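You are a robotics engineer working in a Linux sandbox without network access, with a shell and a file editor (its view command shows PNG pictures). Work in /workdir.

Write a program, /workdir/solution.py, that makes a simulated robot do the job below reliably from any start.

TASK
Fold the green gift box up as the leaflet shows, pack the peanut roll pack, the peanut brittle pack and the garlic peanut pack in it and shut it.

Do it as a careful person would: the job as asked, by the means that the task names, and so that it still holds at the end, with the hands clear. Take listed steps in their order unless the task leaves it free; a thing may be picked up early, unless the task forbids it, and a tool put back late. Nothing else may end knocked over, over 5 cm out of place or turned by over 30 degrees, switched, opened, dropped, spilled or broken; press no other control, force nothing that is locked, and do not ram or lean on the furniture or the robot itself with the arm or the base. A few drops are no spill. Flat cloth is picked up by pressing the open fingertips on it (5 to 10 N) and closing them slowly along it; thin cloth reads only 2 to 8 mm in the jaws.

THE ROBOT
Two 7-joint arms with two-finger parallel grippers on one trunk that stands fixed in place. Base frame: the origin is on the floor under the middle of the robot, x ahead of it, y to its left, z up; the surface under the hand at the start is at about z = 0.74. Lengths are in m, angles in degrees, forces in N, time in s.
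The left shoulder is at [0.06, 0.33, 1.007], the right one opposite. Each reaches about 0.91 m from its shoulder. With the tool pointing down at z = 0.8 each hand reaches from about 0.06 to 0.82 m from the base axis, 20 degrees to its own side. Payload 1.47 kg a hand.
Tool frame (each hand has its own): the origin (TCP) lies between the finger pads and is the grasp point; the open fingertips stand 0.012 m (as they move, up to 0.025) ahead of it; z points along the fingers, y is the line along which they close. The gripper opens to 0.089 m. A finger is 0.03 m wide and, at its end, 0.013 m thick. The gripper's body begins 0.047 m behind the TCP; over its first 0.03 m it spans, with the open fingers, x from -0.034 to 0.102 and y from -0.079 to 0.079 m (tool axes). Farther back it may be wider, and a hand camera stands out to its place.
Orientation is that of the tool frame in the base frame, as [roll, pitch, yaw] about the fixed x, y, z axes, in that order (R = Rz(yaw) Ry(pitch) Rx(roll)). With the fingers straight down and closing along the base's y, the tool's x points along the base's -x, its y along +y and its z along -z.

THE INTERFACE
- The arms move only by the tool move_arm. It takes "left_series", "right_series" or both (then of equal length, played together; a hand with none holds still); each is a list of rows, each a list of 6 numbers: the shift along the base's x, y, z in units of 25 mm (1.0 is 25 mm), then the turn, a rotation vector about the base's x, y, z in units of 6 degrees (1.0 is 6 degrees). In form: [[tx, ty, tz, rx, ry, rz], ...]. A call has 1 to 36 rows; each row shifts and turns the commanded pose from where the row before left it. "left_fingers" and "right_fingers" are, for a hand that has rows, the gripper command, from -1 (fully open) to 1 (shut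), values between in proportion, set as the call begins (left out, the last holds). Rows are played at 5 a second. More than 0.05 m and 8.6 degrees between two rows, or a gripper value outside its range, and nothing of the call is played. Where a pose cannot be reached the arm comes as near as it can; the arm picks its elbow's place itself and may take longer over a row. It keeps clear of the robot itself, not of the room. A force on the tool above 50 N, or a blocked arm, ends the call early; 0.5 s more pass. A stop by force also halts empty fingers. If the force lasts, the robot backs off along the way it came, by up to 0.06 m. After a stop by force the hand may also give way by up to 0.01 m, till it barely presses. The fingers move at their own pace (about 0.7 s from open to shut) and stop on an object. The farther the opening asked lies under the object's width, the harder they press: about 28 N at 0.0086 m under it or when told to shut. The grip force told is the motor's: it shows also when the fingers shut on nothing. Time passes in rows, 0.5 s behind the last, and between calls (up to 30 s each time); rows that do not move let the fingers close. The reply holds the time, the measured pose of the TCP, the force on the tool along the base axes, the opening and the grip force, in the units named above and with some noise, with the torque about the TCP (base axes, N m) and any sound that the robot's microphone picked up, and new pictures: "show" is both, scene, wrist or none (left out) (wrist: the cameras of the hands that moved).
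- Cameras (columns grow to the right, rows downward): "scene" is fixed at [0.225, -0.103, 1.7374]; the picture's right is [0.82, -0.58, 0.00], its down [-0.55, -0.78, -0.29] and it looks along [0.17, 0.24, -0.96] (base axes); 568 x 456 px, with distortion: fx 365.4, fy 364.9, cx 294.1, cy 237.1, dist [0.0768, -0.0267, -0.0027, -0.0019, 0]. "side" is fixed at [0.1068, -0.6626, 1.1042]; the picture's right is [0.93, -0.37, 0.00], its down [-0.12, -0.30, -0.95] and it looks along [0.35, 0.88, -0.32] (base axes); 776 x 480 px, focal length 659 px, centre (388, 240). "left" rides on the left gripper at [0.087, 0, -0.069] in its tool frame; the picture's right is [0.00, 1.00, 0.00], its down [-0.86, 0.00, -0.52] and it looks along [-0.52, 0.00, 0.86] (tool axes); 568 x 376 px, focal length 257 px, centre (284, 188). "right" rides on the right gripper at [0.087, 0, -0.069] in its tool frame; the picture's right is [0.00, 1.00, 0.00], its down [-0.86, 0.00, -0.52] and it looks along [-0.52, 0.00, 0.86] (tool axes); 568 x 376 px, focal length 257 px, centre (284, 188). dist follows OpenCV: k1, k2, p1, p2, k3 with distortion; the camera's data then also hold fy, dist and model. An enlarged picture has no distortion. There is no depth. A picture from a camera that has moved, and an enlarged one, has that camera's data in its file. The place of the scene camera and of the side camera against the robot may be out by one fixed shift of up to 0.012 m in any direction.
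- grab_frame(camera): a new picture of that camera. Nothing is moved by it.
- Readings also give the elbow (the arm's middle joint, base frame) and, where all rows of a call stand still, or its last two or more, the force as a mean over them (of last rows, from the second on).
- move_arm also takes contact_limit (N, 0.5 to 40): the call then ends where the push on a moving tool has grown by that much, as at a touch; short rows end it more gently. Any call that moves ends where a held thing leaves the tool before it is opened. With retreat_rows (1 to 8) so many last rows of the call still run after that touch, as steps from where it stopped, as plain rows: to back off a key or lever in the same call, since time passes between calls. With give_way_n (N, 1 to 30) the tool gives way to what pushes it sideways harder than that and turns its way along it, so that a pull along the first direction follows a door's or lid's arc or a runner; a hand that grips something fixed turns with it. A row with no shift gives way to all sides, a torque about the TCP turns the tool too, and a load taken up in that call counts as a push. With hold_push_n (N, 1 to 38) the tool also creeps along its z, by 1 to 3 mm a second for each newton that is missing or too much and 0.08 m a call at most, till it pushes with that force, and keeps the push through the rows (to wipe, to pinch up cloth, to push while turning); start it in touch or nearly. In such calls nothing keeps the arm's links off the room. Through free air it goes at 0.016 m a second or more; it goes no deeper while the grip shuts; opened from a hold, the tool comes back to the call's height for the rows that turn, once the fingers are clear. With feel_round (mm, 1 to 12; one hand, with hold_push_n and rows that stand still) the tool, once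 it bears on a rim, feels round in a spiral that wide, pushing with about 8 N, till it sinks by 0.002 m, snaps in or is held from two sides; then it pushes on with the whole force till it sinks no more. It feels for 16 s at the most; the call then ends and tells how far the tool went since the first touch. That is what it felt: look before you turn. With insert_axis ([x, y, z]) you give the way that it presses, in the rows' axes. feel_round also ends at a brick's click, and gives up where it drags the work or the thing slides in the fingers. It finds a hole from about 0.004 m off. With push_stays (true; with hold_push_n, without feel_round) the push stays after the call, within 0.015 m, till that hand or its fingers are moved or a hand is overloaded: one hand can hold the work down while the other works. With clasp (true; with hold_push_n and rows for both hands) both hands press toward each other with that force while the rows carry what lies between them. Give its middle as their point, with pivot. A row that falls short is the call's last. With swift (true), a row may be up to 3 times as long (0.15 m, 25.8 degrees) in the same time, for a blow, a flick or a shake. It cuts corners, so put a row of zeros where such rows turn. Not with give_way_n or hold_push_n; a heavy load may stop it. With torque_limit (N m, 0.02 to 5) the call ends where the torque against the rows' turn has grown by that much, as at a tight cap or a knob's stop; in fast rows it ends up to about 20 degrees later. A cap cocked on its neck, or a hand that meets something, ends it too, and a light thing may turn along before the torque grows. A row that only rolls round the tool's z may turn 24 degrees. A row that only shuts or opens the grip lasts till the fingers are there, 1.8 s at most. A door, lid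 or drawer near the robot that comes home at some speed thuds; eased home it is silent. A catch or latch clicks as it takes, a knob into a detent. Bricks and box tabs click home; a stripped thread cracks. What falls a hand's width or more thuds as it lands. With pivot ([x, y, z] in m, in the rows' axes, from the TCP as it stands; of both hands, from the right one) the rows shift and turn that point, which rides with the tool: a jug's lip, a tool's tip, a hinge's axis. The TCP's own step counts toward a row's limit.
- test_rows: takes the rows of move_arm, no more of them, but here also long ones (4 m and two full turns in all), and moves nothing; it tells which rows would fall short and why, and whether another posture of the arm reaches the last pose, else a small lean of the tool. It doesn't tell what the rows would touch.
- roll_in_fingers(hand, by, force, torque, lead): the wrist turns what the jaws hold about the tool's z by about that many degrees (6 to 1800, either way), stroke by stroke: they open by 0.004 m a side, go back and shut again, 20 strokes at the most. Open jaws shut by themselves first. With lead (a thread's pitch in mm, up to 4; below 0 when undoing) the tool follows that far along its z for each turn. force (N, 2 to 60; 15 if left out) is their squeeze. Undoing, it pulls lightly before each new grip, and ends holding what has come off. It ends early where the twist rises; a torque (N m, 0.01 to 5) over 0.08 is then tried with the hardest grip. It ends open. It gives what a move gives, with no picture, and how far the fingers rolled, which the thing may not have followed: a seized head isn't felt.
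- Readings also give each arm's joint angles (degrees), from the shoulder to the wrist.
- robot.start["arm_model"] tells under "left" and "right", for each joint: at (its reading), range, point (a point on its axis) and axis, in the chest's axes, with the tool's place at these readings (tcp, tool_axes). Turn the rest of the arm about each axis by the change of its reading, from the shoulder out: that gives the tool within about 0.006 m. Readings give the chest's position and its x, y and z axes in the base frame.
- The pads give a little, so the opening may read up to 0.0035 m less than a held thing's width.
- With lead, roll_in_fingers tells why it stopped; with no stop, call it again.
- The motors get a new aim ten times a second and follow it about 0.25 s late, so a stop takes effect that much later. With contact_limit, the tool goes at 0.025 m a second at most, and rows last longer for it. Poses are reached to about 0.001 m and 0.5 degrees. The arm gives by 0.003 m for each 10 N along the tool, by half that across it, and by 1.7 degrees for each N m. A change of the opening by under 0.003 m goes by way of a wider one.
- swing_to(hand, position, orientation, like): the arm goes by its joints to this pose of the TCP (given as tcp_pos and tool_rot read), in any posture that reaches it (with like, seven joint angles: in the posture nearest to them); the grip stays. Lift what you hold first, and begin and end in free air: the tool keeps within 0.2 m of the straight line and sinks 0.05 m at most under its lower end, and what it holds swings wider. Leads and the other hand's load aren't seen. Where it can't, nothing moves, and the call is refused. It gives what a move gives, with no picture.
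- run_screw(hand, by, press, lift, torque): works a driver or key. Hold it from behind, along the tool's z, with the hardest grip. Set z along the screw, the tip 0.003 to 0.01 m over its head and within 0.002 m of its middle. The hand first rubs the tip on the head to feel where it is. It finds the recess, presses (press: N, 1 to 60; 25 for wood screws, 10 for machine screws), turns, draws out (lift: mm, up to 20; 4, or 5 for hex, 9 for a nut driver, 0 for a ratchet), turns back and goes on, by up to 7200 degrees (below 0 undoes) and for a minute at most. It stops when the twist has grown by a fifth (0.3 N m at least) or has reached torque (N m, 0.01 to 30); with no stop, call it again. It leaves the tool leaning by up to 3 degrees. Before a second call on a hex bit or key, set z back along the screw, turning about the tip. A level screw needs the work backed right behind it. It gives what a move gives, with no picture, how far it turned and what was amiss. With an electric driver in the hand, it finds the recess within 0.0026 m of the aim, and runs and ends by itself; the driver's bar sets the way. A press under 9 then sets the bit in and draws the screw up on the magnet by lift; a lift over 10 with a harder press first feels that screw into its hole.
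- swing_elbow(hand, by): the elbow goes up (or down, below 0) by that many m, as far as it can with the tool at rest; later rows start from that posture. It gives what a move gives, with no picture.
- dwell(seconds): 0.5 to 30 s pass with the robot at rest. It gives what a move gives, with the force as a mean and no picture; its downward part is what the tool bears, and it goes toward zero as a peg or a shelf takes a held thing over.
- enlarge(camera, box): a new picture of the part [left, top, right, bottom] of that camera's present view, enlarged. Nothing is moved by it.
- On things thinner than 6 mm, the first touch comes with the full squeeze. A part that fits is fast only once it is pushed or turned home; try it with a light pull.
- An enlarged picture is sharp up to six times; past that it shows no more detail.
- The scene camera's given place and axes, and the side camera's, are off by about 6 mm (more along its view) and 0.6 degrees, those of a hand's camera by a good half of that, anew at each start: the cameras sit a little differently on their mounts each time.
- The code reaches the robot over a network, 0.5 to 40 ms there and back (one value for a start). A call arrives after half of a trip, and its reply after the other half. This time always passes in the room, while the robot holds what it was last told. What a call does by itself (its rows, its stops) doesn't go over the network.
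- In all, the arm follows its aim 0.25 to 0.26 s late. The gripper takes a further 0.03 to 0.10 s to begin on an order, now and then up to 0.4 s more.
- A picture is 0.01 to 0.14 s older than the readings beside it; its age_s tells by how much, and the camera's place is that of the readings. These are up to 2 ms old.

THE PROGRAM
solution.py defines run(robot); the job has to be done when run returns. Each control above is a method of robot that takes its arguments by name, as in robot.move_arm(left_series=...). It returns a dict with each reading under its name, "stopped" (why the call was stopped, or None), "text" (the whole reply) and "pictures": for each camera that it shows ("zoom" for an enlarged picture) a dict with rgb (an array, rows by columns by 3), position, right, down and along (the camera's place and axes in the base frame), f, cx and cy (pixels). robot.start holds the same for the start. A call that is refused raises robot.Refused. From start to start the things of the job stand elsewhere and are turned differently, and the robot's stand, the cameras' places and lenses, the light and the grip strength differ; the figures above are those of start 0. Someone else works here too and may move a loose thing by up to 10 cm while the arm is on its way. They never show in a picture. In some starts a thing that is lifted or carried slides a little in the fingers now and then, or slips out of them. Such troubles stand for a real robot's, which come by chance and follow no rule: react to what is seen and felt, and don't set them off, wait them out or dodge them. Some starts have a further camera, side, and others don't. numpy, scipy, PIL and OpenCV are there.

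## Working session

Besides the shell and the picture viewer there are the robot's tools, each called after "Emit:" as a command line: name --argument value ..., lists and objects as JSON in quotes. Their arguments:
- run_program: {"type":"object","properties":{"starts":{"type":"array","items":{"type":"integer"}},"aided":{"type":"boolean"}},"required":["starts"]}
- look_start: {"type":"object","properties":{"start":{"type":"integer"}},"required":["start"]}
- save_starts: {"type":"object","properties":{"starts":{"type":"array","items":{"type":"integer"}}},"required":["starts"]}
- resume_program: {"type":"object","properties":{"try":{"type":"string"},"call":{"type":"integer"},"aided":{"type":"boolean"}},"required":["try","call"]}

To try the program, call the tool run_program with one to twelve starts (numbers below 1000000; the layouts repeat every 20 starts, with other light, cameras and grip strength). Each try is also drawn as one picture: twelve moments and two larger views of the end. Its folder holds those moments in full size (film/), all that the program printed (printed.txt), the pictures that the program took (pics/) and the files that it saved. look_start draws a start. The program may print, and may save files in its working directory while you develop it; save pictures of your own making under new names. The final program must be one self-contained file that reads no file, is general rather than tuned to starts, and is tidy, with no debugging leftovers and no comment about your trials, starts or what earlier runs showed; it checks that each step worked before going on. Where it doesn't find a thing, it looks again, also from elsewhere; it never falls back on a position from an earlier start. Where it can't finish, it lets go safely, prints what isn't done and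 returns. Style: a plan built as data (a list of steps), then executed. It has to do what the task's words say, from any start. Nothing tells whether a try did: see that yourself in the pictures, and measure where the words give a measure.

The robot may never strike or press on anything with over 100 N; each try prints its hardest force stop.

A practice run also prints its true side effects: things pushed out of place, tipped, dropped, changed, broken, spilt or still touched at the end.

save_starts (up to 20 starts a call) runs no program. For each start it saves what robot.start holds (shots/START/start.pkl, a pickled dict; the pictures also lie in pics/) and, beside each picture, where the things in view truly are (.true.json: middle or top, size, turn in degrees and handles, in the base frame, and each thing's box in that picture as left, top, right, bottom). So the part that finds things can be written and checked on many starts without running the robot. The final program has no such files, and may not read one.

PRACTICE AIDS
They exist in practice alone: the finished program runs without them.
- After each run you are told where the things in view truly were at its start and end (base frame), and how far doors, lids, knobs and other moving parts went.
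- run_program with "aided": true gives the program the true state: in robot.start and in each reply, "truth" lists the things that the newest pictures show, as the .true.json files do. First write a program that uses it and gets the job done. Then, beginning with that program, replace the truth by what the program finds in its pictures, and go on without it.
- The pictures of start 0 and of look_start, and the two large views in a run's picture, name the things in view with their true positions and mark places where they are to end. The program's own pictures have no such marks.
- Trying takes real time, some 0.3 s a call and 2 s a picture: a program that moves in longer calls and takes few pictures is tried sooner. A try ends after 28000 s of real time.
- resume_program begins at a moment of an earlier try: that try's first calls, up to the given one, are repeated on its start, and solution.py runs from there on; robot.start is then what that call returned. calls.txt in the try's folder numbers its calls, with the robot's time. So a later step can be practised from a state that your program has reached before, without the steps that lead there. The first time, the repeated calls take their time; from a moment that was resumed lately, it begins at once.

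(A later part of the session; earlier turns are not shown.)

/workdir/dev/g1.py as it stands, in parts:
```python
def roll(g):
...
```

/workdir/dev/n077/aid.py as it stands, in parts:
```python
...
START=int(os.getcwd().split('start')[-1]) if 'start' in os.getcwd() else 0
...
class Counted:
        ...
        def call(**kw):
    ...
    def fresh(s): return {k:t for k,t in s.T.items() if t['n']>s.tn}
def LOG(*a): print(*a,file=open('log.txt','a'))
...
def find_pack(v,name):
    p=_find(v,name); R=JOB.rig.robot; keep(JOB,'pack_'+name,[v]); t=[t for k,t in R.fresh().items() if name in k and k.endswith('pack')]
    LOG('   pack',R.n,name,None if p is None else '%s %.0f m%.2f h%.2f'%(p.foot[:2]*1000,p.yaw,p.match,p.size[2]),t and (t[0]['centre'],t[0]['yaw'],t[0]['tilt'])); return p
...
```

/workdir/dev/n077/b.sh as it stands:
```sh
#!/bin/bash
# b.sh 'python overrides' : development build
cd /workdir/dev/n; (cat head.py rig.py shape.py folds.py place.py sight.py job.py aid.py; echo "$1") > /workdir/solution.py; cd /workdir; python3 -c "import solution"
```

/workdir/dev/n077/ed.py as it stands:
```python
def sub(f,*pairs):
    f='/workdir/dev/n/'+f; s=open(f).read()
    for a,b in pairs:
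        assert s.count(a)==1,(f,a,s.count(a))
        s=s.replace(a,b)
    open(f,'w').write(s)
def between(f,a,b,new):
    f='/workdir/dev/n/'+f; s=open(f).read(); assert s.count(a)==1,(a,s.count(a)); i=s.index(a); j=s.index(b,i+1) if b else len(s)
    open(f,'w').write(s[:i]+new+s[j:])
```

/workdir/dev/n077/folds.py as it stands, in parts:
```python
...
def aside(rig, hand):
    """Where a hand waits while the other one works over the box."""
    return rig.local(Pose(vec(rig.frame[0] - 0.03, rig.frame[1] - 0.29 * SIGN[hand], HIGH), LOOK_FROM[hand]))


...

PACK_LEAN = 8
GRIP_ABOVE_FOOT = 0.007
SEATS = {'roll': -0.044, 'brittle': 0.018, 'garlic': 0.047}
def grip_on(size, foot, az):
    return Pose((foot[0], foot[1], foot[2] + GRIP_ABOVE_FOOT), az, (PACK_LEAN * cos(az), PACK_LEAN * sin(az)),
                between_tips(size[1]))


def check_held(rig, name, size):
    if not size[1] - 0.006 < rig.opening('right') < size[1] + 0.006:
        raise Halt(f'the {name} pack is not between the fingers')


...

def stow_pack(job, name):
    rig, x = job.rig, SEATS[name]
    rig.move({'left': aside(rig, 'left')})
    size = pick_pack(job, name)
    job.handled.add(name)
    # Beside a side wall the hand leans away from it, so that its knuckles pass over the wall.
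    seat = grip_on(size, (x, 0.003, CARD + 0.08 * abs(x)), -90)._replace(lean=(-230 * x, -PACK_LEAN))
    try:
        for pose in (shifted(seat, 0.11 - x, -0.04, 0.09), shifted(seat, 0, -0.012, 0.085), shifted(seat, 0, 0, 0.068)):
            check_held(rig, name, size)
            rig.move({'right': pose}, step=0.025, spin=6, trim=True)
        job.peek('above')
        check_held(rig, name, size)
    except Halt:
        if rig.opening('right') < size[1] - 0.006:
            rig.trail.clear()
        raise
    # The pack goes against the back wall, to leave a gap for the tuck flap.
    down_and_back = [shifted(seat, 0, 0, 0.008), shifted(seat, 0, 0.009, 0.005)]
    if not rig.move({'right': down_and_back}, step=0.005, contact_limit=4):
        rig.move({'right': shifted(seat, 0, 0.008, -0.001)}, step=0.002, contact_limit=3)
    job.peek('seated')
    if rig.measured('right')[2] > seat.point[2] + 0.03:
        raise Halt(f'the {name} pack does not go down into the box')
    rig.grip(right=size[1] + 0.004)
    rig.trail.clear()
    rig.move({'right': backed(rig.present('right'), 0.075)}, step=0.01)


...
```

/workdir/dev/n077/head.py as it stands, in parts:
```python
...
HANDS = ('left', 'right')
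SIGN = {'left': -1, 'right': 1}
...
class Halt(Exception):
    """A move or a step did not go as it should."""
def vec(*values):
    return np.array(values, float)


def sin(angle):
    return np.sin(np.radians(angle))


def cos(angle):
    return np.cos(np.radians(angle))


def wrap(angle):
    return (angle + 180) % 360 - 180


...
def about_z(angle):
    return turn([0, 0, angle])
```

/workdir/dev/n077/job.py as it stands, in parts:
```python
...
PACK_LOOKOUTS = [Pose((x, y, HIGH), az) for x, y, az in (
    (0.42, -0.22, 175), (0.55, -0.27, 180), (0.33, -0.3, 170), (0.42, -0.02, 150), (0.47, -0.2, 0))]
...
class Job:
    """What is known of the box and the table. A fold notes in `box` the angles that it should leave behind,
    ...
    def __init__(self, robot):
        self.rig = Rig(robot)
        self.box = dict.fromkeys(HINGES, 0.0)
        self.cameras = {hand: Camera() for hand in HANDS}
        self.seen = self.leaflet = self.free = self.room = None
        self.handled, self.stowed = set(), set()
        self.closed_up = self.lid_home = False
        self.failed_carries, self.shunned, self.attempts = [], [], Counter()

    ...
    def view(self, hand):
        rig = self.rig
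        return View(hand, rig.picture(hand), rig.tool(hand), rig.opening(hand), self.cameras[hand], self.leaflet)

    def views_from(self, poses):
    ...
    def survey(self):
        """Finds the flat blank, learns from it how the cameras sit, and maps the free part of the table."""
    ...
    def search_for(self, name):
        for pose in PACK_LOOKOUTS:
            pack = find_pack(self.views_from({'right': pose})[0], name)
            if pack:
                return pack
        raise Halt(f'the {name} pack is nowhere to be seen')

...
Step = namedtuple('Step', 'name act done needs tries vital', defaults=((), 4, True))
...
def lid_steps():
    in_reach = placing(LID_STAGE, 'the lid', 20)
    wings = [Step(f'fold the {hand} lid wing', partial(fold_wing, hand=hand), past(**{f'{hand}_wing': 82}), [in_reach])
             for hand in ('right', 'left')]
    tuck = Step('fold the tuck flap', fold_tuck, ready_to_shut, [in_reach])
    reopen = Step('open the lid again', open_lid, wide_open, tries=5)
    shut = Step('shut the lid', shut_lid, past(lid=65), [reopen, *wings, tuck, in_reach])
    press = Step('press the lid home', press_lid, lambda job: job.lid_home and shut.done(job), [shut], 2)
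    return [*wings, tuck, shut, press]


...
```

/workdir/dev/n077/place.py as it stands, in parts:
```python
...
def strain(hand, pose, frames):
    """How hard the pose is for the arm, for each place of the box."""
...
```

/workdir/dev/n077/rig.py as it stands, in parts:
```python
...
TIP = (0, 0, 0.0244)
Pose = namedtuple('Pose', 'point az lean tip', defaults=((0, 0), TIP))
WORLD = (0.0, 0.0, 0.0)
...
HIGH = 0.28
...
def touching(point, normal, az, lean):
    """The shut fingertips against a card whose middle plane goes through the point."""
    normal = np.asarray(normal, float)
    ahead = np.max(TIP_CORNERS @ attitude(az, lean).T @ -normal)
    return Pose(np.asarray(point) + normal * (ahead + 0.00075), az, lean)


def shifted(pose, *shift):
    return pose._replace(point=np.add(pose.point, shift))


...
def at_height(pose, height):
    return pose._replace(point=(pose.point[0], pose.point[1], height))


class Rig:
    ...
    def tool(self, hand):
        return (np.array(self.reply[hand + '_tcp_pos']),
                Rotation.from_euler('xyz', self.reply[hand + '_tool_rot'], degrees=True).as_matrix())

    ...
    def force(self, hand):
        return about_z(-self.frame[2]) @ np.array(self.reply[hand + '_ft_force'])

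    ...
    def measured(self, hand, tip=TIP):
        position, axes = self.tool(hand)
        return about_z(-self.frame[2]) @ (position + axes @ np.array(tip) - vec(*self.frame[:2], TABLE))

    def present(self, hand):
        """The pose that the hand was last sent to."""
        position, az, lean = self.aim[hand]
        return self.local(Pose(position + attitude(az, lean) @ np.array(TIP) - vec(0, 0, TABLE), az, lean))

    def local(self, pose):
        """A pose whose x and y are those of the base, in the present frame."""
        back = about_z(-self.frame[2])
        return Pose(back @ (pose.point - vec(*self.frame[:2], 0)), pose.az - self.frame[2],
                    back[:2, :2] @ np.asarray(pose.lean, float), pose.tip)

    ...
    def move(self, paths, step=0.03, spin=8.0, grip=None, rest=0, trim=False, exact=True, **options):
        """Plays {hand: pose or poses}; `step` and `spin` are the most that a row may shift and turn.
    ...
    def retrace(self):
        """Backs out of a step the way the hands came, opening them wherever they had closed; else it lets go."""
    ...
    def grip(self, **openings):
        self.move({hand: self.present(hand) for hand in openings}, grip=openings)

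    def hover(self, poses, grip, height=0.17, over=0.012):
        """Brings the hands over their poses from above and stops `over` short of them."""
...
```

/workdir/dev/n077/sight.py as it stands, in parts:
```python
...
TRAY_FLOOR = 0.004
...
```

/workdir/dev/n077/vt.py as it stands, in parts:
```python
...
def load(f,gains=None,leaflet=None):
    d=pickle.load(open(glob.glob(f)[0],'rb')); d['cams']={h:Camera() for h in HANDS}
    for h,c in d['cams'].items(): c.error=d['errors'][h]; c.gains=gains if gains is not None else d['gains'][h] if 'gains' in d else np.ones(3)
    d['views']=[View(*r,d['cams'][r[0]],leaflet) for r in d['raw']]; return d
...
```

View /workdir/runs/080_start1036/film.png

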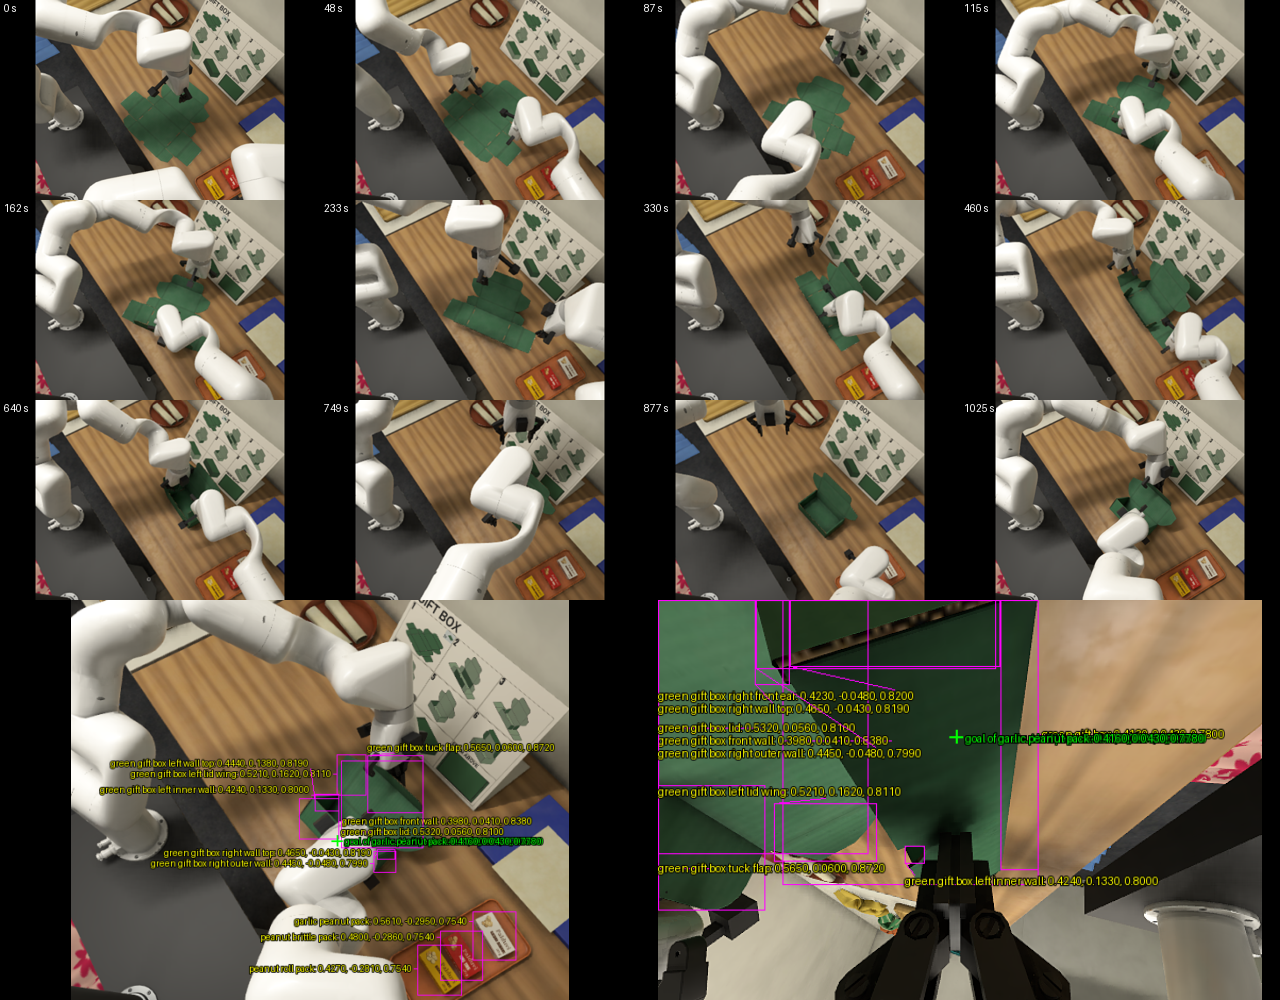

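```bash
cd /workdir && python3 - <<'E'
import cv2,numpy as np,json,solution as S
ims=[]
for n in (407,411,431,451,470,490,510,506):
    f=f'runs/080_start1036/pics/{n}_right'
    im=cv2.imread(f+'.png'); j=json.load(open(f+'.json'))
    if n==407: print(j.keys())
    print(n,np.round(j.get('position'),3), [(t['name'][:14],t['centre']) for t in j.get('truth',[]) if 'pack' in t['name']] if isinstance(j,dict) else '')
    cv2.putText(im,str(n),(5,25),0,.8,(255,255,255),2); ims.append(im)
cv2.imwrite('/tmp/p.png',np.vstack([np.hstack(ims[i:i+2]) for i in range(0,8,2)]))
E
sed -n 333,352p runs/080_start1036/calls.txt | tr '\n' ';'; ls runs/080_start1036 runs/080_start1036/pics | grep -v -E "png|_(left|right).json" | head; sed -n 1235,1290p solution.py
```

```text
dict_keys(['position', 'right', 'down', 'along', 'f', 'cx', 'cy', 'age_s'])
407 [ 0.337 -0.212  1.112] []
411 [ 0.405 -0.18   0.893] []
431 [ 0.432 -0.184  0.891] []
451 [ 0.435 -0.181  0.89 ] []
470 [ 0.432 -0.182  0.892] []
490 [ 0.431 -0.181  0.891] []
510 [ 0.434 -0.182  0.89 ] []
506 [ 0.334 -0.215  1.115] []
333 729.7 s move_arm;334 730.6 s move_arm;335 732.6 s move_arm;336 733.6 s move_arm;337 735.8 s move_arm;338 738.1 s move_arm;339 739.9 s move_arm;340 745.2 s swing_to;341 745.3 s grab_frame;342 745.3 s grab_frame;343 749.2 s swing_to;344 751.5 s move_arm;345 753.8 s move_arm;346 755.4 s move_arm;347 756.5 s move_arm;348 758.9 s move_arm;349 760.0 s move_arm;350 761.6 s move_arm;351 763.7 s move_arm;352 765.2 s move_arm;runs/080_start1036:
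calls.txt
film
log.txt
pics
printed.txt
solution.py

runs/080_start1036/pics:
000_scene.json
class Camera:
    """How a hand's camera sits on its mount, as a shift and a turn, and the gains that even out its colours."""

    def __init__(self):
        self.error, self.gains = np.zeros(6), np.ones(3)

    def balance(self, views):
        """Sets the gains by the flat blank, which is the greenest thing in these views whatever their cast."""
        colours = np.concatenate([view.colours[view.clear > 0] for view in views])
        greenness = np.log(colours + 4) @ (-1, 1.5, -0.5)
        low, high = np.percentile(greenness, (93, 98))
        self.gains = self.gains * CARD_COLOUR / np.median(colours[(greenness >= low) & (greenness <= high)], axis=0)


class View:
    """A picture of a hand's camera."""

    def __init__(self, hand, picture, tool, opening, camera, leaflet):
        self.hand, self.error, self.source = hand, camera.error, (hand, picture, tool, opening, camera, leaflet)
        self.position, self.focal = np.array(picture['position']), picture['f']
        self.axes = np.array([picture['right'], picture['down'], picture['along']])
        self.middle = vec(picture['cx'], picture['cy']) - 0.5
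        colours = np.minimum(picture['rgb'] * camera.gains, 255 * camera.gains.min())
        self.colours = cv2.GaussianBlur(colours.astype(np.float32), (0, 0), 0.7)
        red, green, blue = np.moveaxis(self.colours, 2, 0)
        total = red + green + blue + 10
        self.tint, self.brightness = green - red, total / 3
        self.chroma = np.log((self.colours[..., :2] + 4) / (self.colours[..., 1:] + 4))
        self.green = ramp(self.tint / total, 0.03, 0.08) * ramp((green - blue) / total, 0, 0.04)
        self.clear = self._clear_of_fingers(tool, opening)
        self.prints = leaflet.prints_in(self) if leaflet else np.zeros_like(self.green)
        evidence = self.green * (1 - self.prints) - self.clear * (1 - self.green)
        self.evidence = cv2.resize(evidence, None, fx=0.5, fy=0.5, interpolation=cv2.INTER_AREA)

    def _clear_of_fingers(self, tool, opening):
        hidden = np.zeros(self.green.shape, np.uint8)
        for side in (-1, 1):
            finger = [(x, side * (opening / 2 + y), z) for x in (-0.018, 0.018) for y, z in (
                (-0.004, reach_of_tips(opening) + 0.003), (0.016, reach_of_tips(opening) + 0.003),
                (-0.004, -0.03), (0.018, -0.015), (0.04, -0.03))]
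            fill(hidden, cv2.convexHull(self.pixels(tool[0] + np.array(finger) @ tool[1].T).astype(np.float32))[:, 0])
        hidden[[0, 1, -2, -1]] = hidden[:, [0, 1, -2, -1]] = 1
        return 1 - hidden

    def pixels(self, points, error=None):
        error = self.error if error is None else error
        seen = (points - self.position) @ (turn(error[3:]) @ self.axes).T + error[:3]
        return self.middle + self.focal * seen[..., :2] / np.maximum(seen[..., 2:], 0.01)

    def on_plane(self, pixels, point, normal):
        """The points that the pixels show of a plane whose normal points to the camera's side."""
        axes = turn(self.error[3:]) @ self.axes
        origin = self.position - self.error[:3] @ axes
        rays = np.c_[(pixels - self.middle) / self.focal, np.ones(len(pixels))] @ axes
        return origin + rays * ((point - origin) @ normal / np.minimum(rays @ normal, -1e-3))[:, None]
```

View /tmp/p.png

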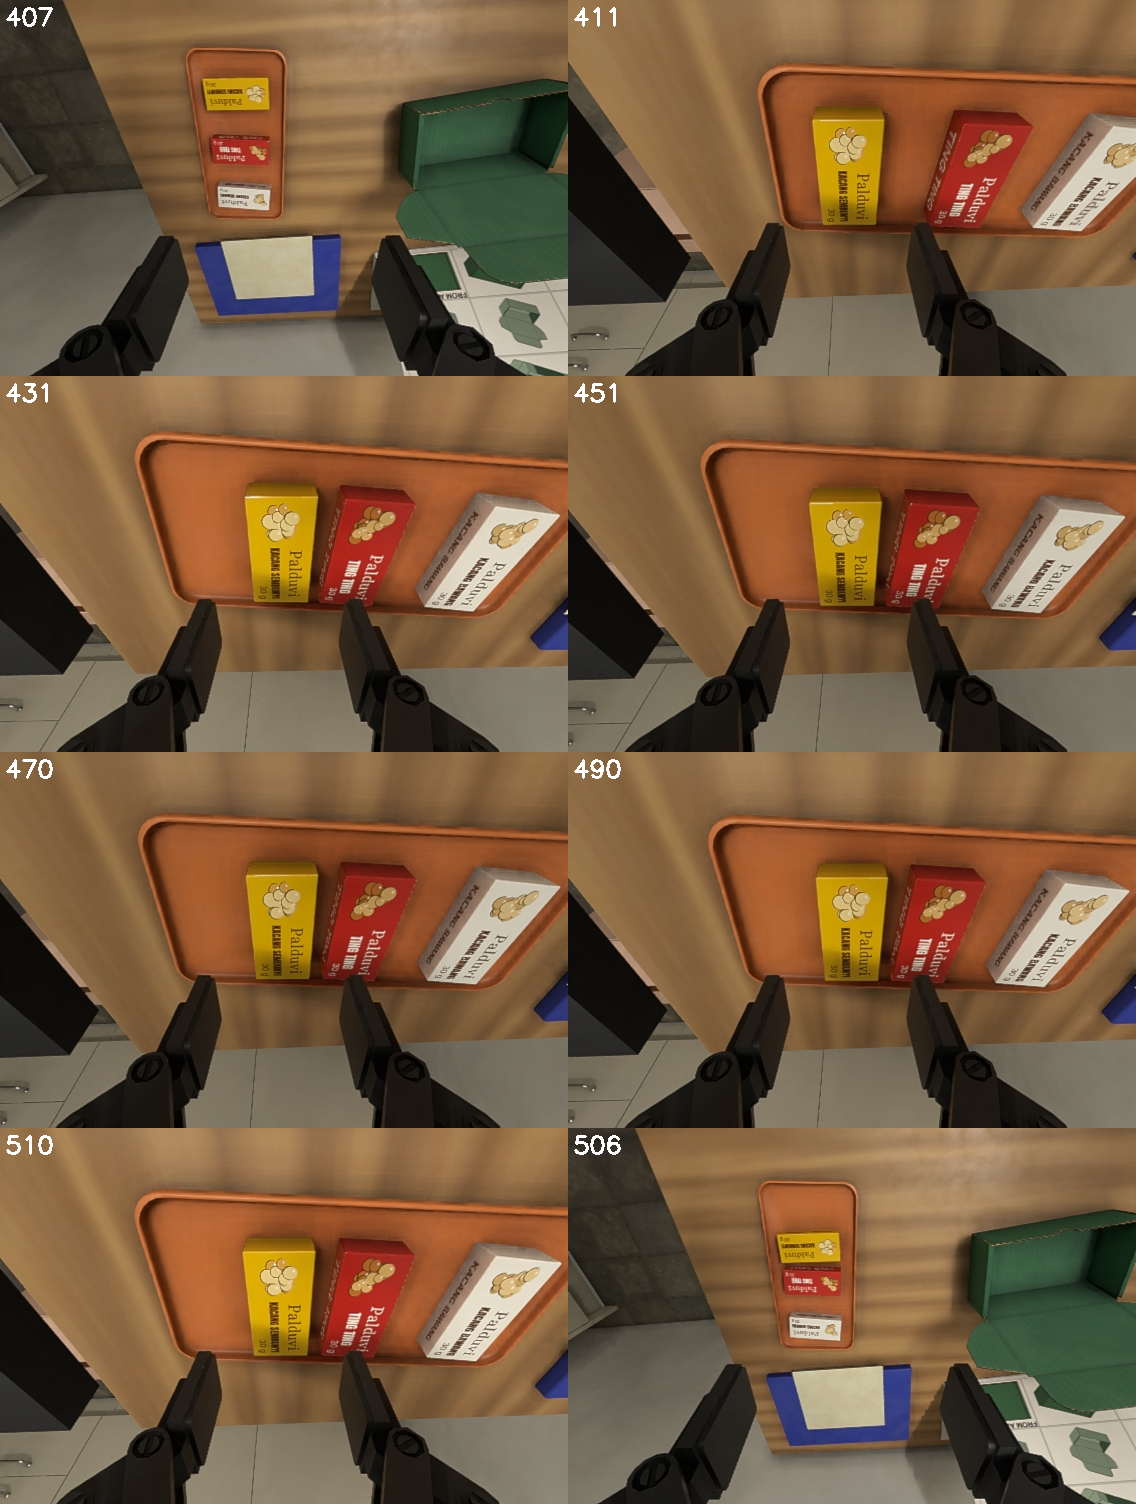

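```bash
cd /workdir && grep -c "do not pass round" runs/*/printed.txt | grep -v ":0"; for d in $(grep -l "do not pass round" runs/*/printed.txt | xargs -n1 dirname); do echo "== $d slide_clear in code: $(grep -c 'def slide_clear' $d/solution.py)"; [ -f $d/log.txt ] && grep -E "^   pack|put the .* pack" $d/log.txt | cut -c1-150 | head -24; done | head -120; sed -n 356,372p runs/080_start1036/calls.txt | tr '\n' ';'; grep -n -B3 -A14 "grab_frame" runs/078_start866037/calls.txt | sed -n 1,1p; ls runs/078_start866037/pics | grep png | tail -42 | head -24 | tr '\n' ' '
```

```text
runs/067_start41/printed.txt:5
runs/067_start49/printed.txt:4
runs/067_start53/printed.txt:3
runs/068_start41/printed.txt:1
runs/078_start866037/printed.txt:1
runs/080_start1036/printed.txt:6
== runs/067_start41 slide_clear in code: 0
# 379 put the roll pack in the box t=810 real=1345
   pack 382 roll [ 348.1 -260.4] 159 m0.97 h0.02 ([0.349, -0.26, 0.754], -21.0, 0)
   pack 386 roll [ 349.5 -260.4] 159 m0.98 h0.02 ([0.349, -0.26, 0.754], -21.0, 0)
# 403 put the brittle pack in the box t=858 real=1418
   pack 406 brittle [ 380.4 -184.2] 156 m0.98 h0.02 ([0.381, -0.184, 0.754], -24.0, 0)
   pack 410 brittle [ 378.4 -183.3] 156 m0.97 h0.02 ([0.381, -0.184, 0.754], -24.0, 0)
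# 438 put the garlic pack in the box t=923 real=1509
   pack 441 garlic [ 412.1 -109.3] 153 m0.98 h0.02 ([0.414, -0.109, 0.754], -27.0, 0)
   pack 444 garlic [ 414.1 -109.6] 153 m0.96 h0.02 ([0.414, -0.109, 0.754], -27.0, 0)
== runs/067_start49 slide_clear in code: 0
# 344 put the roll pack in the box t=742 real=1252
   pack 347 roll [ 667.8 -209.9] 7 m0.93 h0.02 ([0.665, -0.211, 0.754], -173.0, 0)
   pack 350 roll [ 665.6 -210.4] 7 m0.97 h0.02 ([0.665, -0.211, 0.754], -173.0, 0)
# 361 put the roll pack in the box t=763 real=1285
   pack 364 roll [ 662.9 -240.7] 3 m0.93 h0.02 ([0.661, -0.241, 0.754], -177.0, 0)
   pack 367 roll [ 661.4 -240.5] 4 m0.97 h0.02 ([0.661, -0.241, 0.754], -177.0, 0)
# 378 put the roll pack in the box t=786 real=1317
   pack 381 roll [ 663.2 -240.3] 4 m0.93 h0.02 ([0.661, -0.241, 0.754], -177.0, 0)
   pack 384 roll [ 661.5 -240.4] 3 m0.97 h0.02 ([0.661, -0.241, 0.754], -177.0, 0)
# 395 put the roll pack in the box t=807 real=1348
   pack 398 roll [ 662.9 -240.5] 3 m0.93 h0.02 ([0.661, -0.241, 0.754], -177.0, 0)
   pack 401 roll [ 661.6 -240.7] 3 m0.97 h0.02 ([0.661, -0.241, 0.754], -177.0, 0)
== runs/067_start53 slide_clear in code: 0
# 360 put the roll pack in the box t=771 real=1392
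   pack 363 roll [ 509.8 -274.5] 113 m0.97 h0.02 ([0.512, -0.275, 0.754], 113.0, 0)
   pack 366 roll [ 512.3 -276.5] 112 m0.96 h0.02 ([0.512, -0.275, 0.754], 113.0, 0)
# 381 put the brittle pack in the box t=806 real=1445
   pack 384 brittle [ 433.4 -302.6] 109 m0.97 h0.02 ([0.435, -0.304, 0.754], 110.0, 0)
   pack 388 brittle [ 434.4 -302.8] 110 m0.98 h0.02 ([0.435, -0.304, 0.754], 110.0, 0)
# 416 put the garlic pack in the box t=872 real=1552
   pack 419 garlic [ 358.7 -331.3] 107 m0.95 h0.02 ([0.358, -0.333, 0.754], 107.0, 0)
   pack 423 garlic [ 358.1 -332.8] 107 m0.96 h0.02 ([0.358, -0.333, 0.754], 107.0, 0)
== runs/068_start41 slide_clear in code: 1
# 381 put the roll pack in the box t=811 real=1495
   pack 384 roll [ 347.6 -260.3] 158 m0.97 h0.02 ([0.349, -0.26, 0.754], -21.0, 0)
   pack 388 roll [ 349.  -260.4] 159 m0.98 h0.02 ([0.349, -0.26, 0.754], -21.0, 0)
# 405 put the brittle pack in the box t=856 real=1550
   pack 408 brittle [ 380.8 -184.2] 156 m0.98 h0.02 ([0.381, -0.184, 0.754], -24.0, 0)
   pack 412 brittle [ 378.8 -183.6] 156 m0.98 h0.02 ([0.381, -0.184, 0.754], -24.0, 0)
# 440 put the garlic pack in the box t=919 real=1633
   pack 443 garlic [ 412.3 -109.4] 153 m0.98 h0.02 ([0.414, -0.109, 0.754], -27.0, 0)
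   pack 446 garlic [ 414.7 -109.6] 153 m0.96 h0.02 ([0.414, -0.109, 0.754], -27.0, 0)
# 458 put the garlic pack in the box t=942 real=1669
   pack 461 garlic [ 393.2 -161.5] 158 m0.98 h0.02 ([0.394, -0.161, 0.754], -22.0, 0)
   pack 465 garlic [ 393.8 -161. ] 158 m0.98 h0.02 ([0.394, -0.161, 0.754], -22.0, 0)
== runs/078_start866037 slide_clear in code: 1
== runs/080_start1036 slide_clear in code: 1
356 770.5 s move_arm;357 773.0 s move_arm;358 773.0 s grab_frame;359 776.3 s swing_to;360 777.6 s move_arm;361 780.1 s move_arm;362 780.2 s grab_frame;363 781.4 s move_arm;364 783.3 s move_arm;365 784.7 s move_arm;366 785.8 s move_arm;367 787.8 s move_arm;368 789.1 s move_arm;369 791.5 s move_arm;370 794.4 s move_arm;371 796.4 s move_arm;372 799.3 s swing_to;1-1 6.1 s swing_to
275_left.png 276_right.png 299_left.png 300_right.png 327_left.png 328_right.png 341_left.png 342_right.png 375_left.png 376_right.png 389_left.png 390_right.png 414_left.png 415_right.png 428_left.png 429_right.png 432_right.png 435_right.png 449_left.png 450_right.png 454_right.png 457_right.png 467_left.png 468_right.png 
```

```bash
cd /workdir/dev/n && awk '/^def slide_clear/,/^def stow_pack/' folds.py | grep -n peek; tail -8 folds.py; python3 - <<'E'
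from ed import *
between('folds.py','def slide_clear','def stow_pack','''def rake_clear(rig, pack, side):
    """Hooks the edge of the shut fingertips behind that side of the pack and draws it away from its neighbour."""
    out = vec(cos(side), sin(side), 0)
    behind = pack.foot + (pack.size[1] / 2 + 0.003) * out + (0, 0, pack.size[2] - 0.006)
    hook = rig.local(easiest(Pose(behind, side + k, -RAKE_LEAN * out[:2], (-0.015 * cos(k), 0, TIP[2]))
                             for k in (0, 180)))
    rig.move({'right': at_height(rig.present('right'), HIGH)}, step=0.04, exact=False)
    rig.hover({'right': hook}, {'right': 0}, over=0.018)
    stopped = rig.move({'right': hook}, step=0.003, contact_limit=3)
    away = -0.028 * about_z(-rig.frame[2]) @ out
    rig.move({'right': shifted(rig.present('right'), *away[:2], -0.001 * stopped)}, step=0.004, contact_limit=10)
    rig.trail.clear()


def look_down_on(job, name, pack):
    """Looks at the pack from just above it, till it is still where it was last seen."""
    rig = job.rig
    for _ in range(4):
        pose = easiest(grip_on(pack.size, pack.foot, pack.yaw + k) for k in (0, 180))
        rig.hover({'right': rig.local(pose)}, {'right': pack.size[1] + 0.02}, over=0.06)
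        before, pack = pack, find_pack(job.view('right'), name) or job.search_for(name)
        if same_place(pack, before):
            return pack, pose.az + wrap(2 * (pack.yaw - pose.az)) / 2
    raise Halt(f'the {name} pack does not stay in its place')


def pick_pack(job, name):
    rig = job.rig
    pack, az = look_down_on(job, name, job.search_for(name))
    pose = rig.local(grip_on(pack.size, pack.foot, az))
    rig.move({'right': shifted(pose, 0, 0, 0.04)}, step=0.01)
    if rig.move({'right': pose}, step=0.005, contact_limit=5) and rig.measured('right', pose.tip)[2] > 0.017:
        # The torque tells which fingertip has come down on something.
        rig.move({'right': shifted(rig.present('right'), 0, 0, -0.002)}, rest=3)
        blocked = az + 90 * np.sign(vec(cos(az), sin(az), 0) @ rig.reply['right_torque'])
        rig.move({'right': shifted(pose, 0, 0, 0.06)}, step=0.01)
        if same_place(find_pack(job.view('right'), name) or pack, pack):
            rake_clear(rig, pack, blocked)
        raise Halt(f'the fingers do not pass round the {name} pack')
    rig.grip(right=pack.size[1] - 0.01)
    check_held(rig, name, pack.size)
    rig.move({'right': [shifted(pose, 0, 0, 0.02), at_height(pose, 0.1)]}, step=0.015, rest=2)
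    return pack.size


''')
sub('folds.py',('PACK_LEAN = 8\n','PACK_LEAN, RAKE_LEAN = 8, 25\n'),
('def check_held(','''def easiest(poses):
    return min(poses, key=lambda pose: strain('right', pose, np.array([WORLD]))[0])


def same_place(pack, before):
    return np.linalg.norm(pack.foot - before.foot) < 0.008 and abs(wrap(2 * (pack.yaw - before.yaw))) < 20


def check_held('''))
s=open('folds.py').read().rstrip()+'''


def square_up(job):
    """Squeezes the long walls, which the lid and its flap have pushed outward, back upright."""
    rig = job.rig

    def on_walls(gap):
        return {hand: touching((0, -s * (0.055 + gap), 0.047), (0, -s, 0), 90 - s * 90, (s * 25, -s * 12))
                for hand, s in SIGN.items()}

    rig.hover(on_walls(0.02), dict.fromkeys(HANDS, 0), over=0.03)
    if rig.move(on_walls(0.02), step=0.008, trim=True, contact_limit=6):
        raise Halt('the fingers do not get down beside the box')
    for gap in (-0.001, -0.003, -0.0045, -0.006, -0.007):
        rig.move(on_walls(gap), step=0.003, rest=3)
        if rig.force('left')[1] - rig.force('right')[1] > 2 * 6:
            break
    rig.call('dwell', seconds=5)
    rig.move(on_walls(0.015), step=0.002)
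    job.squared = True


'''
open('folds.py','w').write(s)
sub('job.py',('self.closed_up = self.lid_home = False','self.closed_up = self.lid_home = self.squared = False'),
("    return [*wings, tuck, shut, press]","""    square = Step('square the long walls', square_up, lambda job: job.squared, tries=2, vital=False)
    return [*wings, tuck, shut, press, square, shut]"""))
E
head -3 place.py
cat > raketest.py <<'E'

GAPS=[0.012,0.006,0.002,0.018]
def packs_now(rig):
    R=rig.robot; R.grab_frame(camera='right')
    return {k.split()[-2]:t for k,t in R.fresh().items() if k.endswith('pack')}
def rel(rig):
    P=packs_now(rig); b=P.get('brittle')
    if not b: return 'no view'
    return [(k,np.round(about_z(-b['yaw'])@(vec(*t['centre'])-vec(*b['centre']))*1000).astype(int).tolist(),round(wrap(2*(t['yaw']-b['yaw']))/2),t['tilt']) for k,t in P.items() if k!='brittle'],b['centre']
def run(robot):
    job=Job(Counted(robot)); rig=job.rig; job.survey()
    rig.move({'left':aside(rig,'left')})
    for name,gap in zip(('roll','roll','peanut','roll'),np.roll(GAPS,START%4)):
        name='garlic' if name=='peanut' else name
        try:
            size=pick_pack(job,name) if True else 0
            az=rig.aim['right'][1]; here=rig.tool('right')[0]; b=rig.robot.T['peanut brittle pack']
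            n=vec(cos(b['yaw']+90),sin(b['yaw']+90),0); n*=np.sign(n@(here-vec(*b['centre'])))
            foot=vec(*b['centre'][:2],TRAY_FLOOR)+n*(0.04+gap); pose=rig.local(grip_on(size,foot,az+wrap(2*(b['yaw']-az))/2))
            # put it down with room for the finger, then shove it up to the gap
            far=shifted(pose,*about_z(-rig.frame[2])@n*0.025)
            rig.move({'right':[shifted(far,0,0,.05),shifted(far,0,0,.001)]},step=0.012); rig.grip(right=0.05)
            rig.move({'right':shifted(far,0,0,.05)},step=.012)
            t=about_z(-rig.frame[2])@n
            side=Pose(pose.point+t*0.0+vec(0,0,0.001),pose.az,(0,0))
            rig.move({'right':shifted(side,*t*0.068+vec(0,0,.04))},step=.012,grip={'right':0},rest=3)
            rig.move({'right':[shifted(side,*t*0.068+vec(0,0,.003)),shifted(side,*t*0.033+vec(0,0,.003)),shifted(side,*t*0.045+vec(0,0,.01)),shifted(side,*t*0.045+vec(0,0,.07))]},step=.006)
            rig.trail.clear(); job.views_from({'right':PACK_LOOKOUTS[0]}); LOG('## set',name,gap,rel(rig))
            for k in range(3):
                try:
                    pick_pack(job,name); LOG('   picked at try',k)
                    p=rig.present('right'); rig.move({'right':[at_height(p,.04),at_height(p,.012)]},step=.012); rig.grip(right=.05); rig.move({'right':at_height(p,.1)}); rig.trail.clear(); break
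                except Halt as h:
                    rig.retrace(); job.views_from({'right':PACK_LOOKOUTS[0]}); LOG('   halt',h,rel(rig))
        except Halt as h: LOG('outer halt',h); rig.retrace()
E
./b.sh "$(cat raketest.py)"
```

```text
35:    job.peek('lifted')
    box.update(lid=-20, tuck=min(box['tuck'], 58))


def press_lid(job):
    pose = Pose((0, -0.03, 0.0585), 180)
    job.rig.hover({'left': pose, 'right': aside(job.rig, 'right')}, {'left': 0}, over=0.035)
    job.rig.move({'left': shifted(pose, 0, 0, 0.008)}, step=0.005, contact_limit=6)
    press_home(job, pose)
# ---------------------------------------------------------------- where the box lies for each part of the job

MAP_ORIGIN, MAP_CELL, MAP_SHAPE = vec(0.1, -0.6), 0.005, (170, 270)
```

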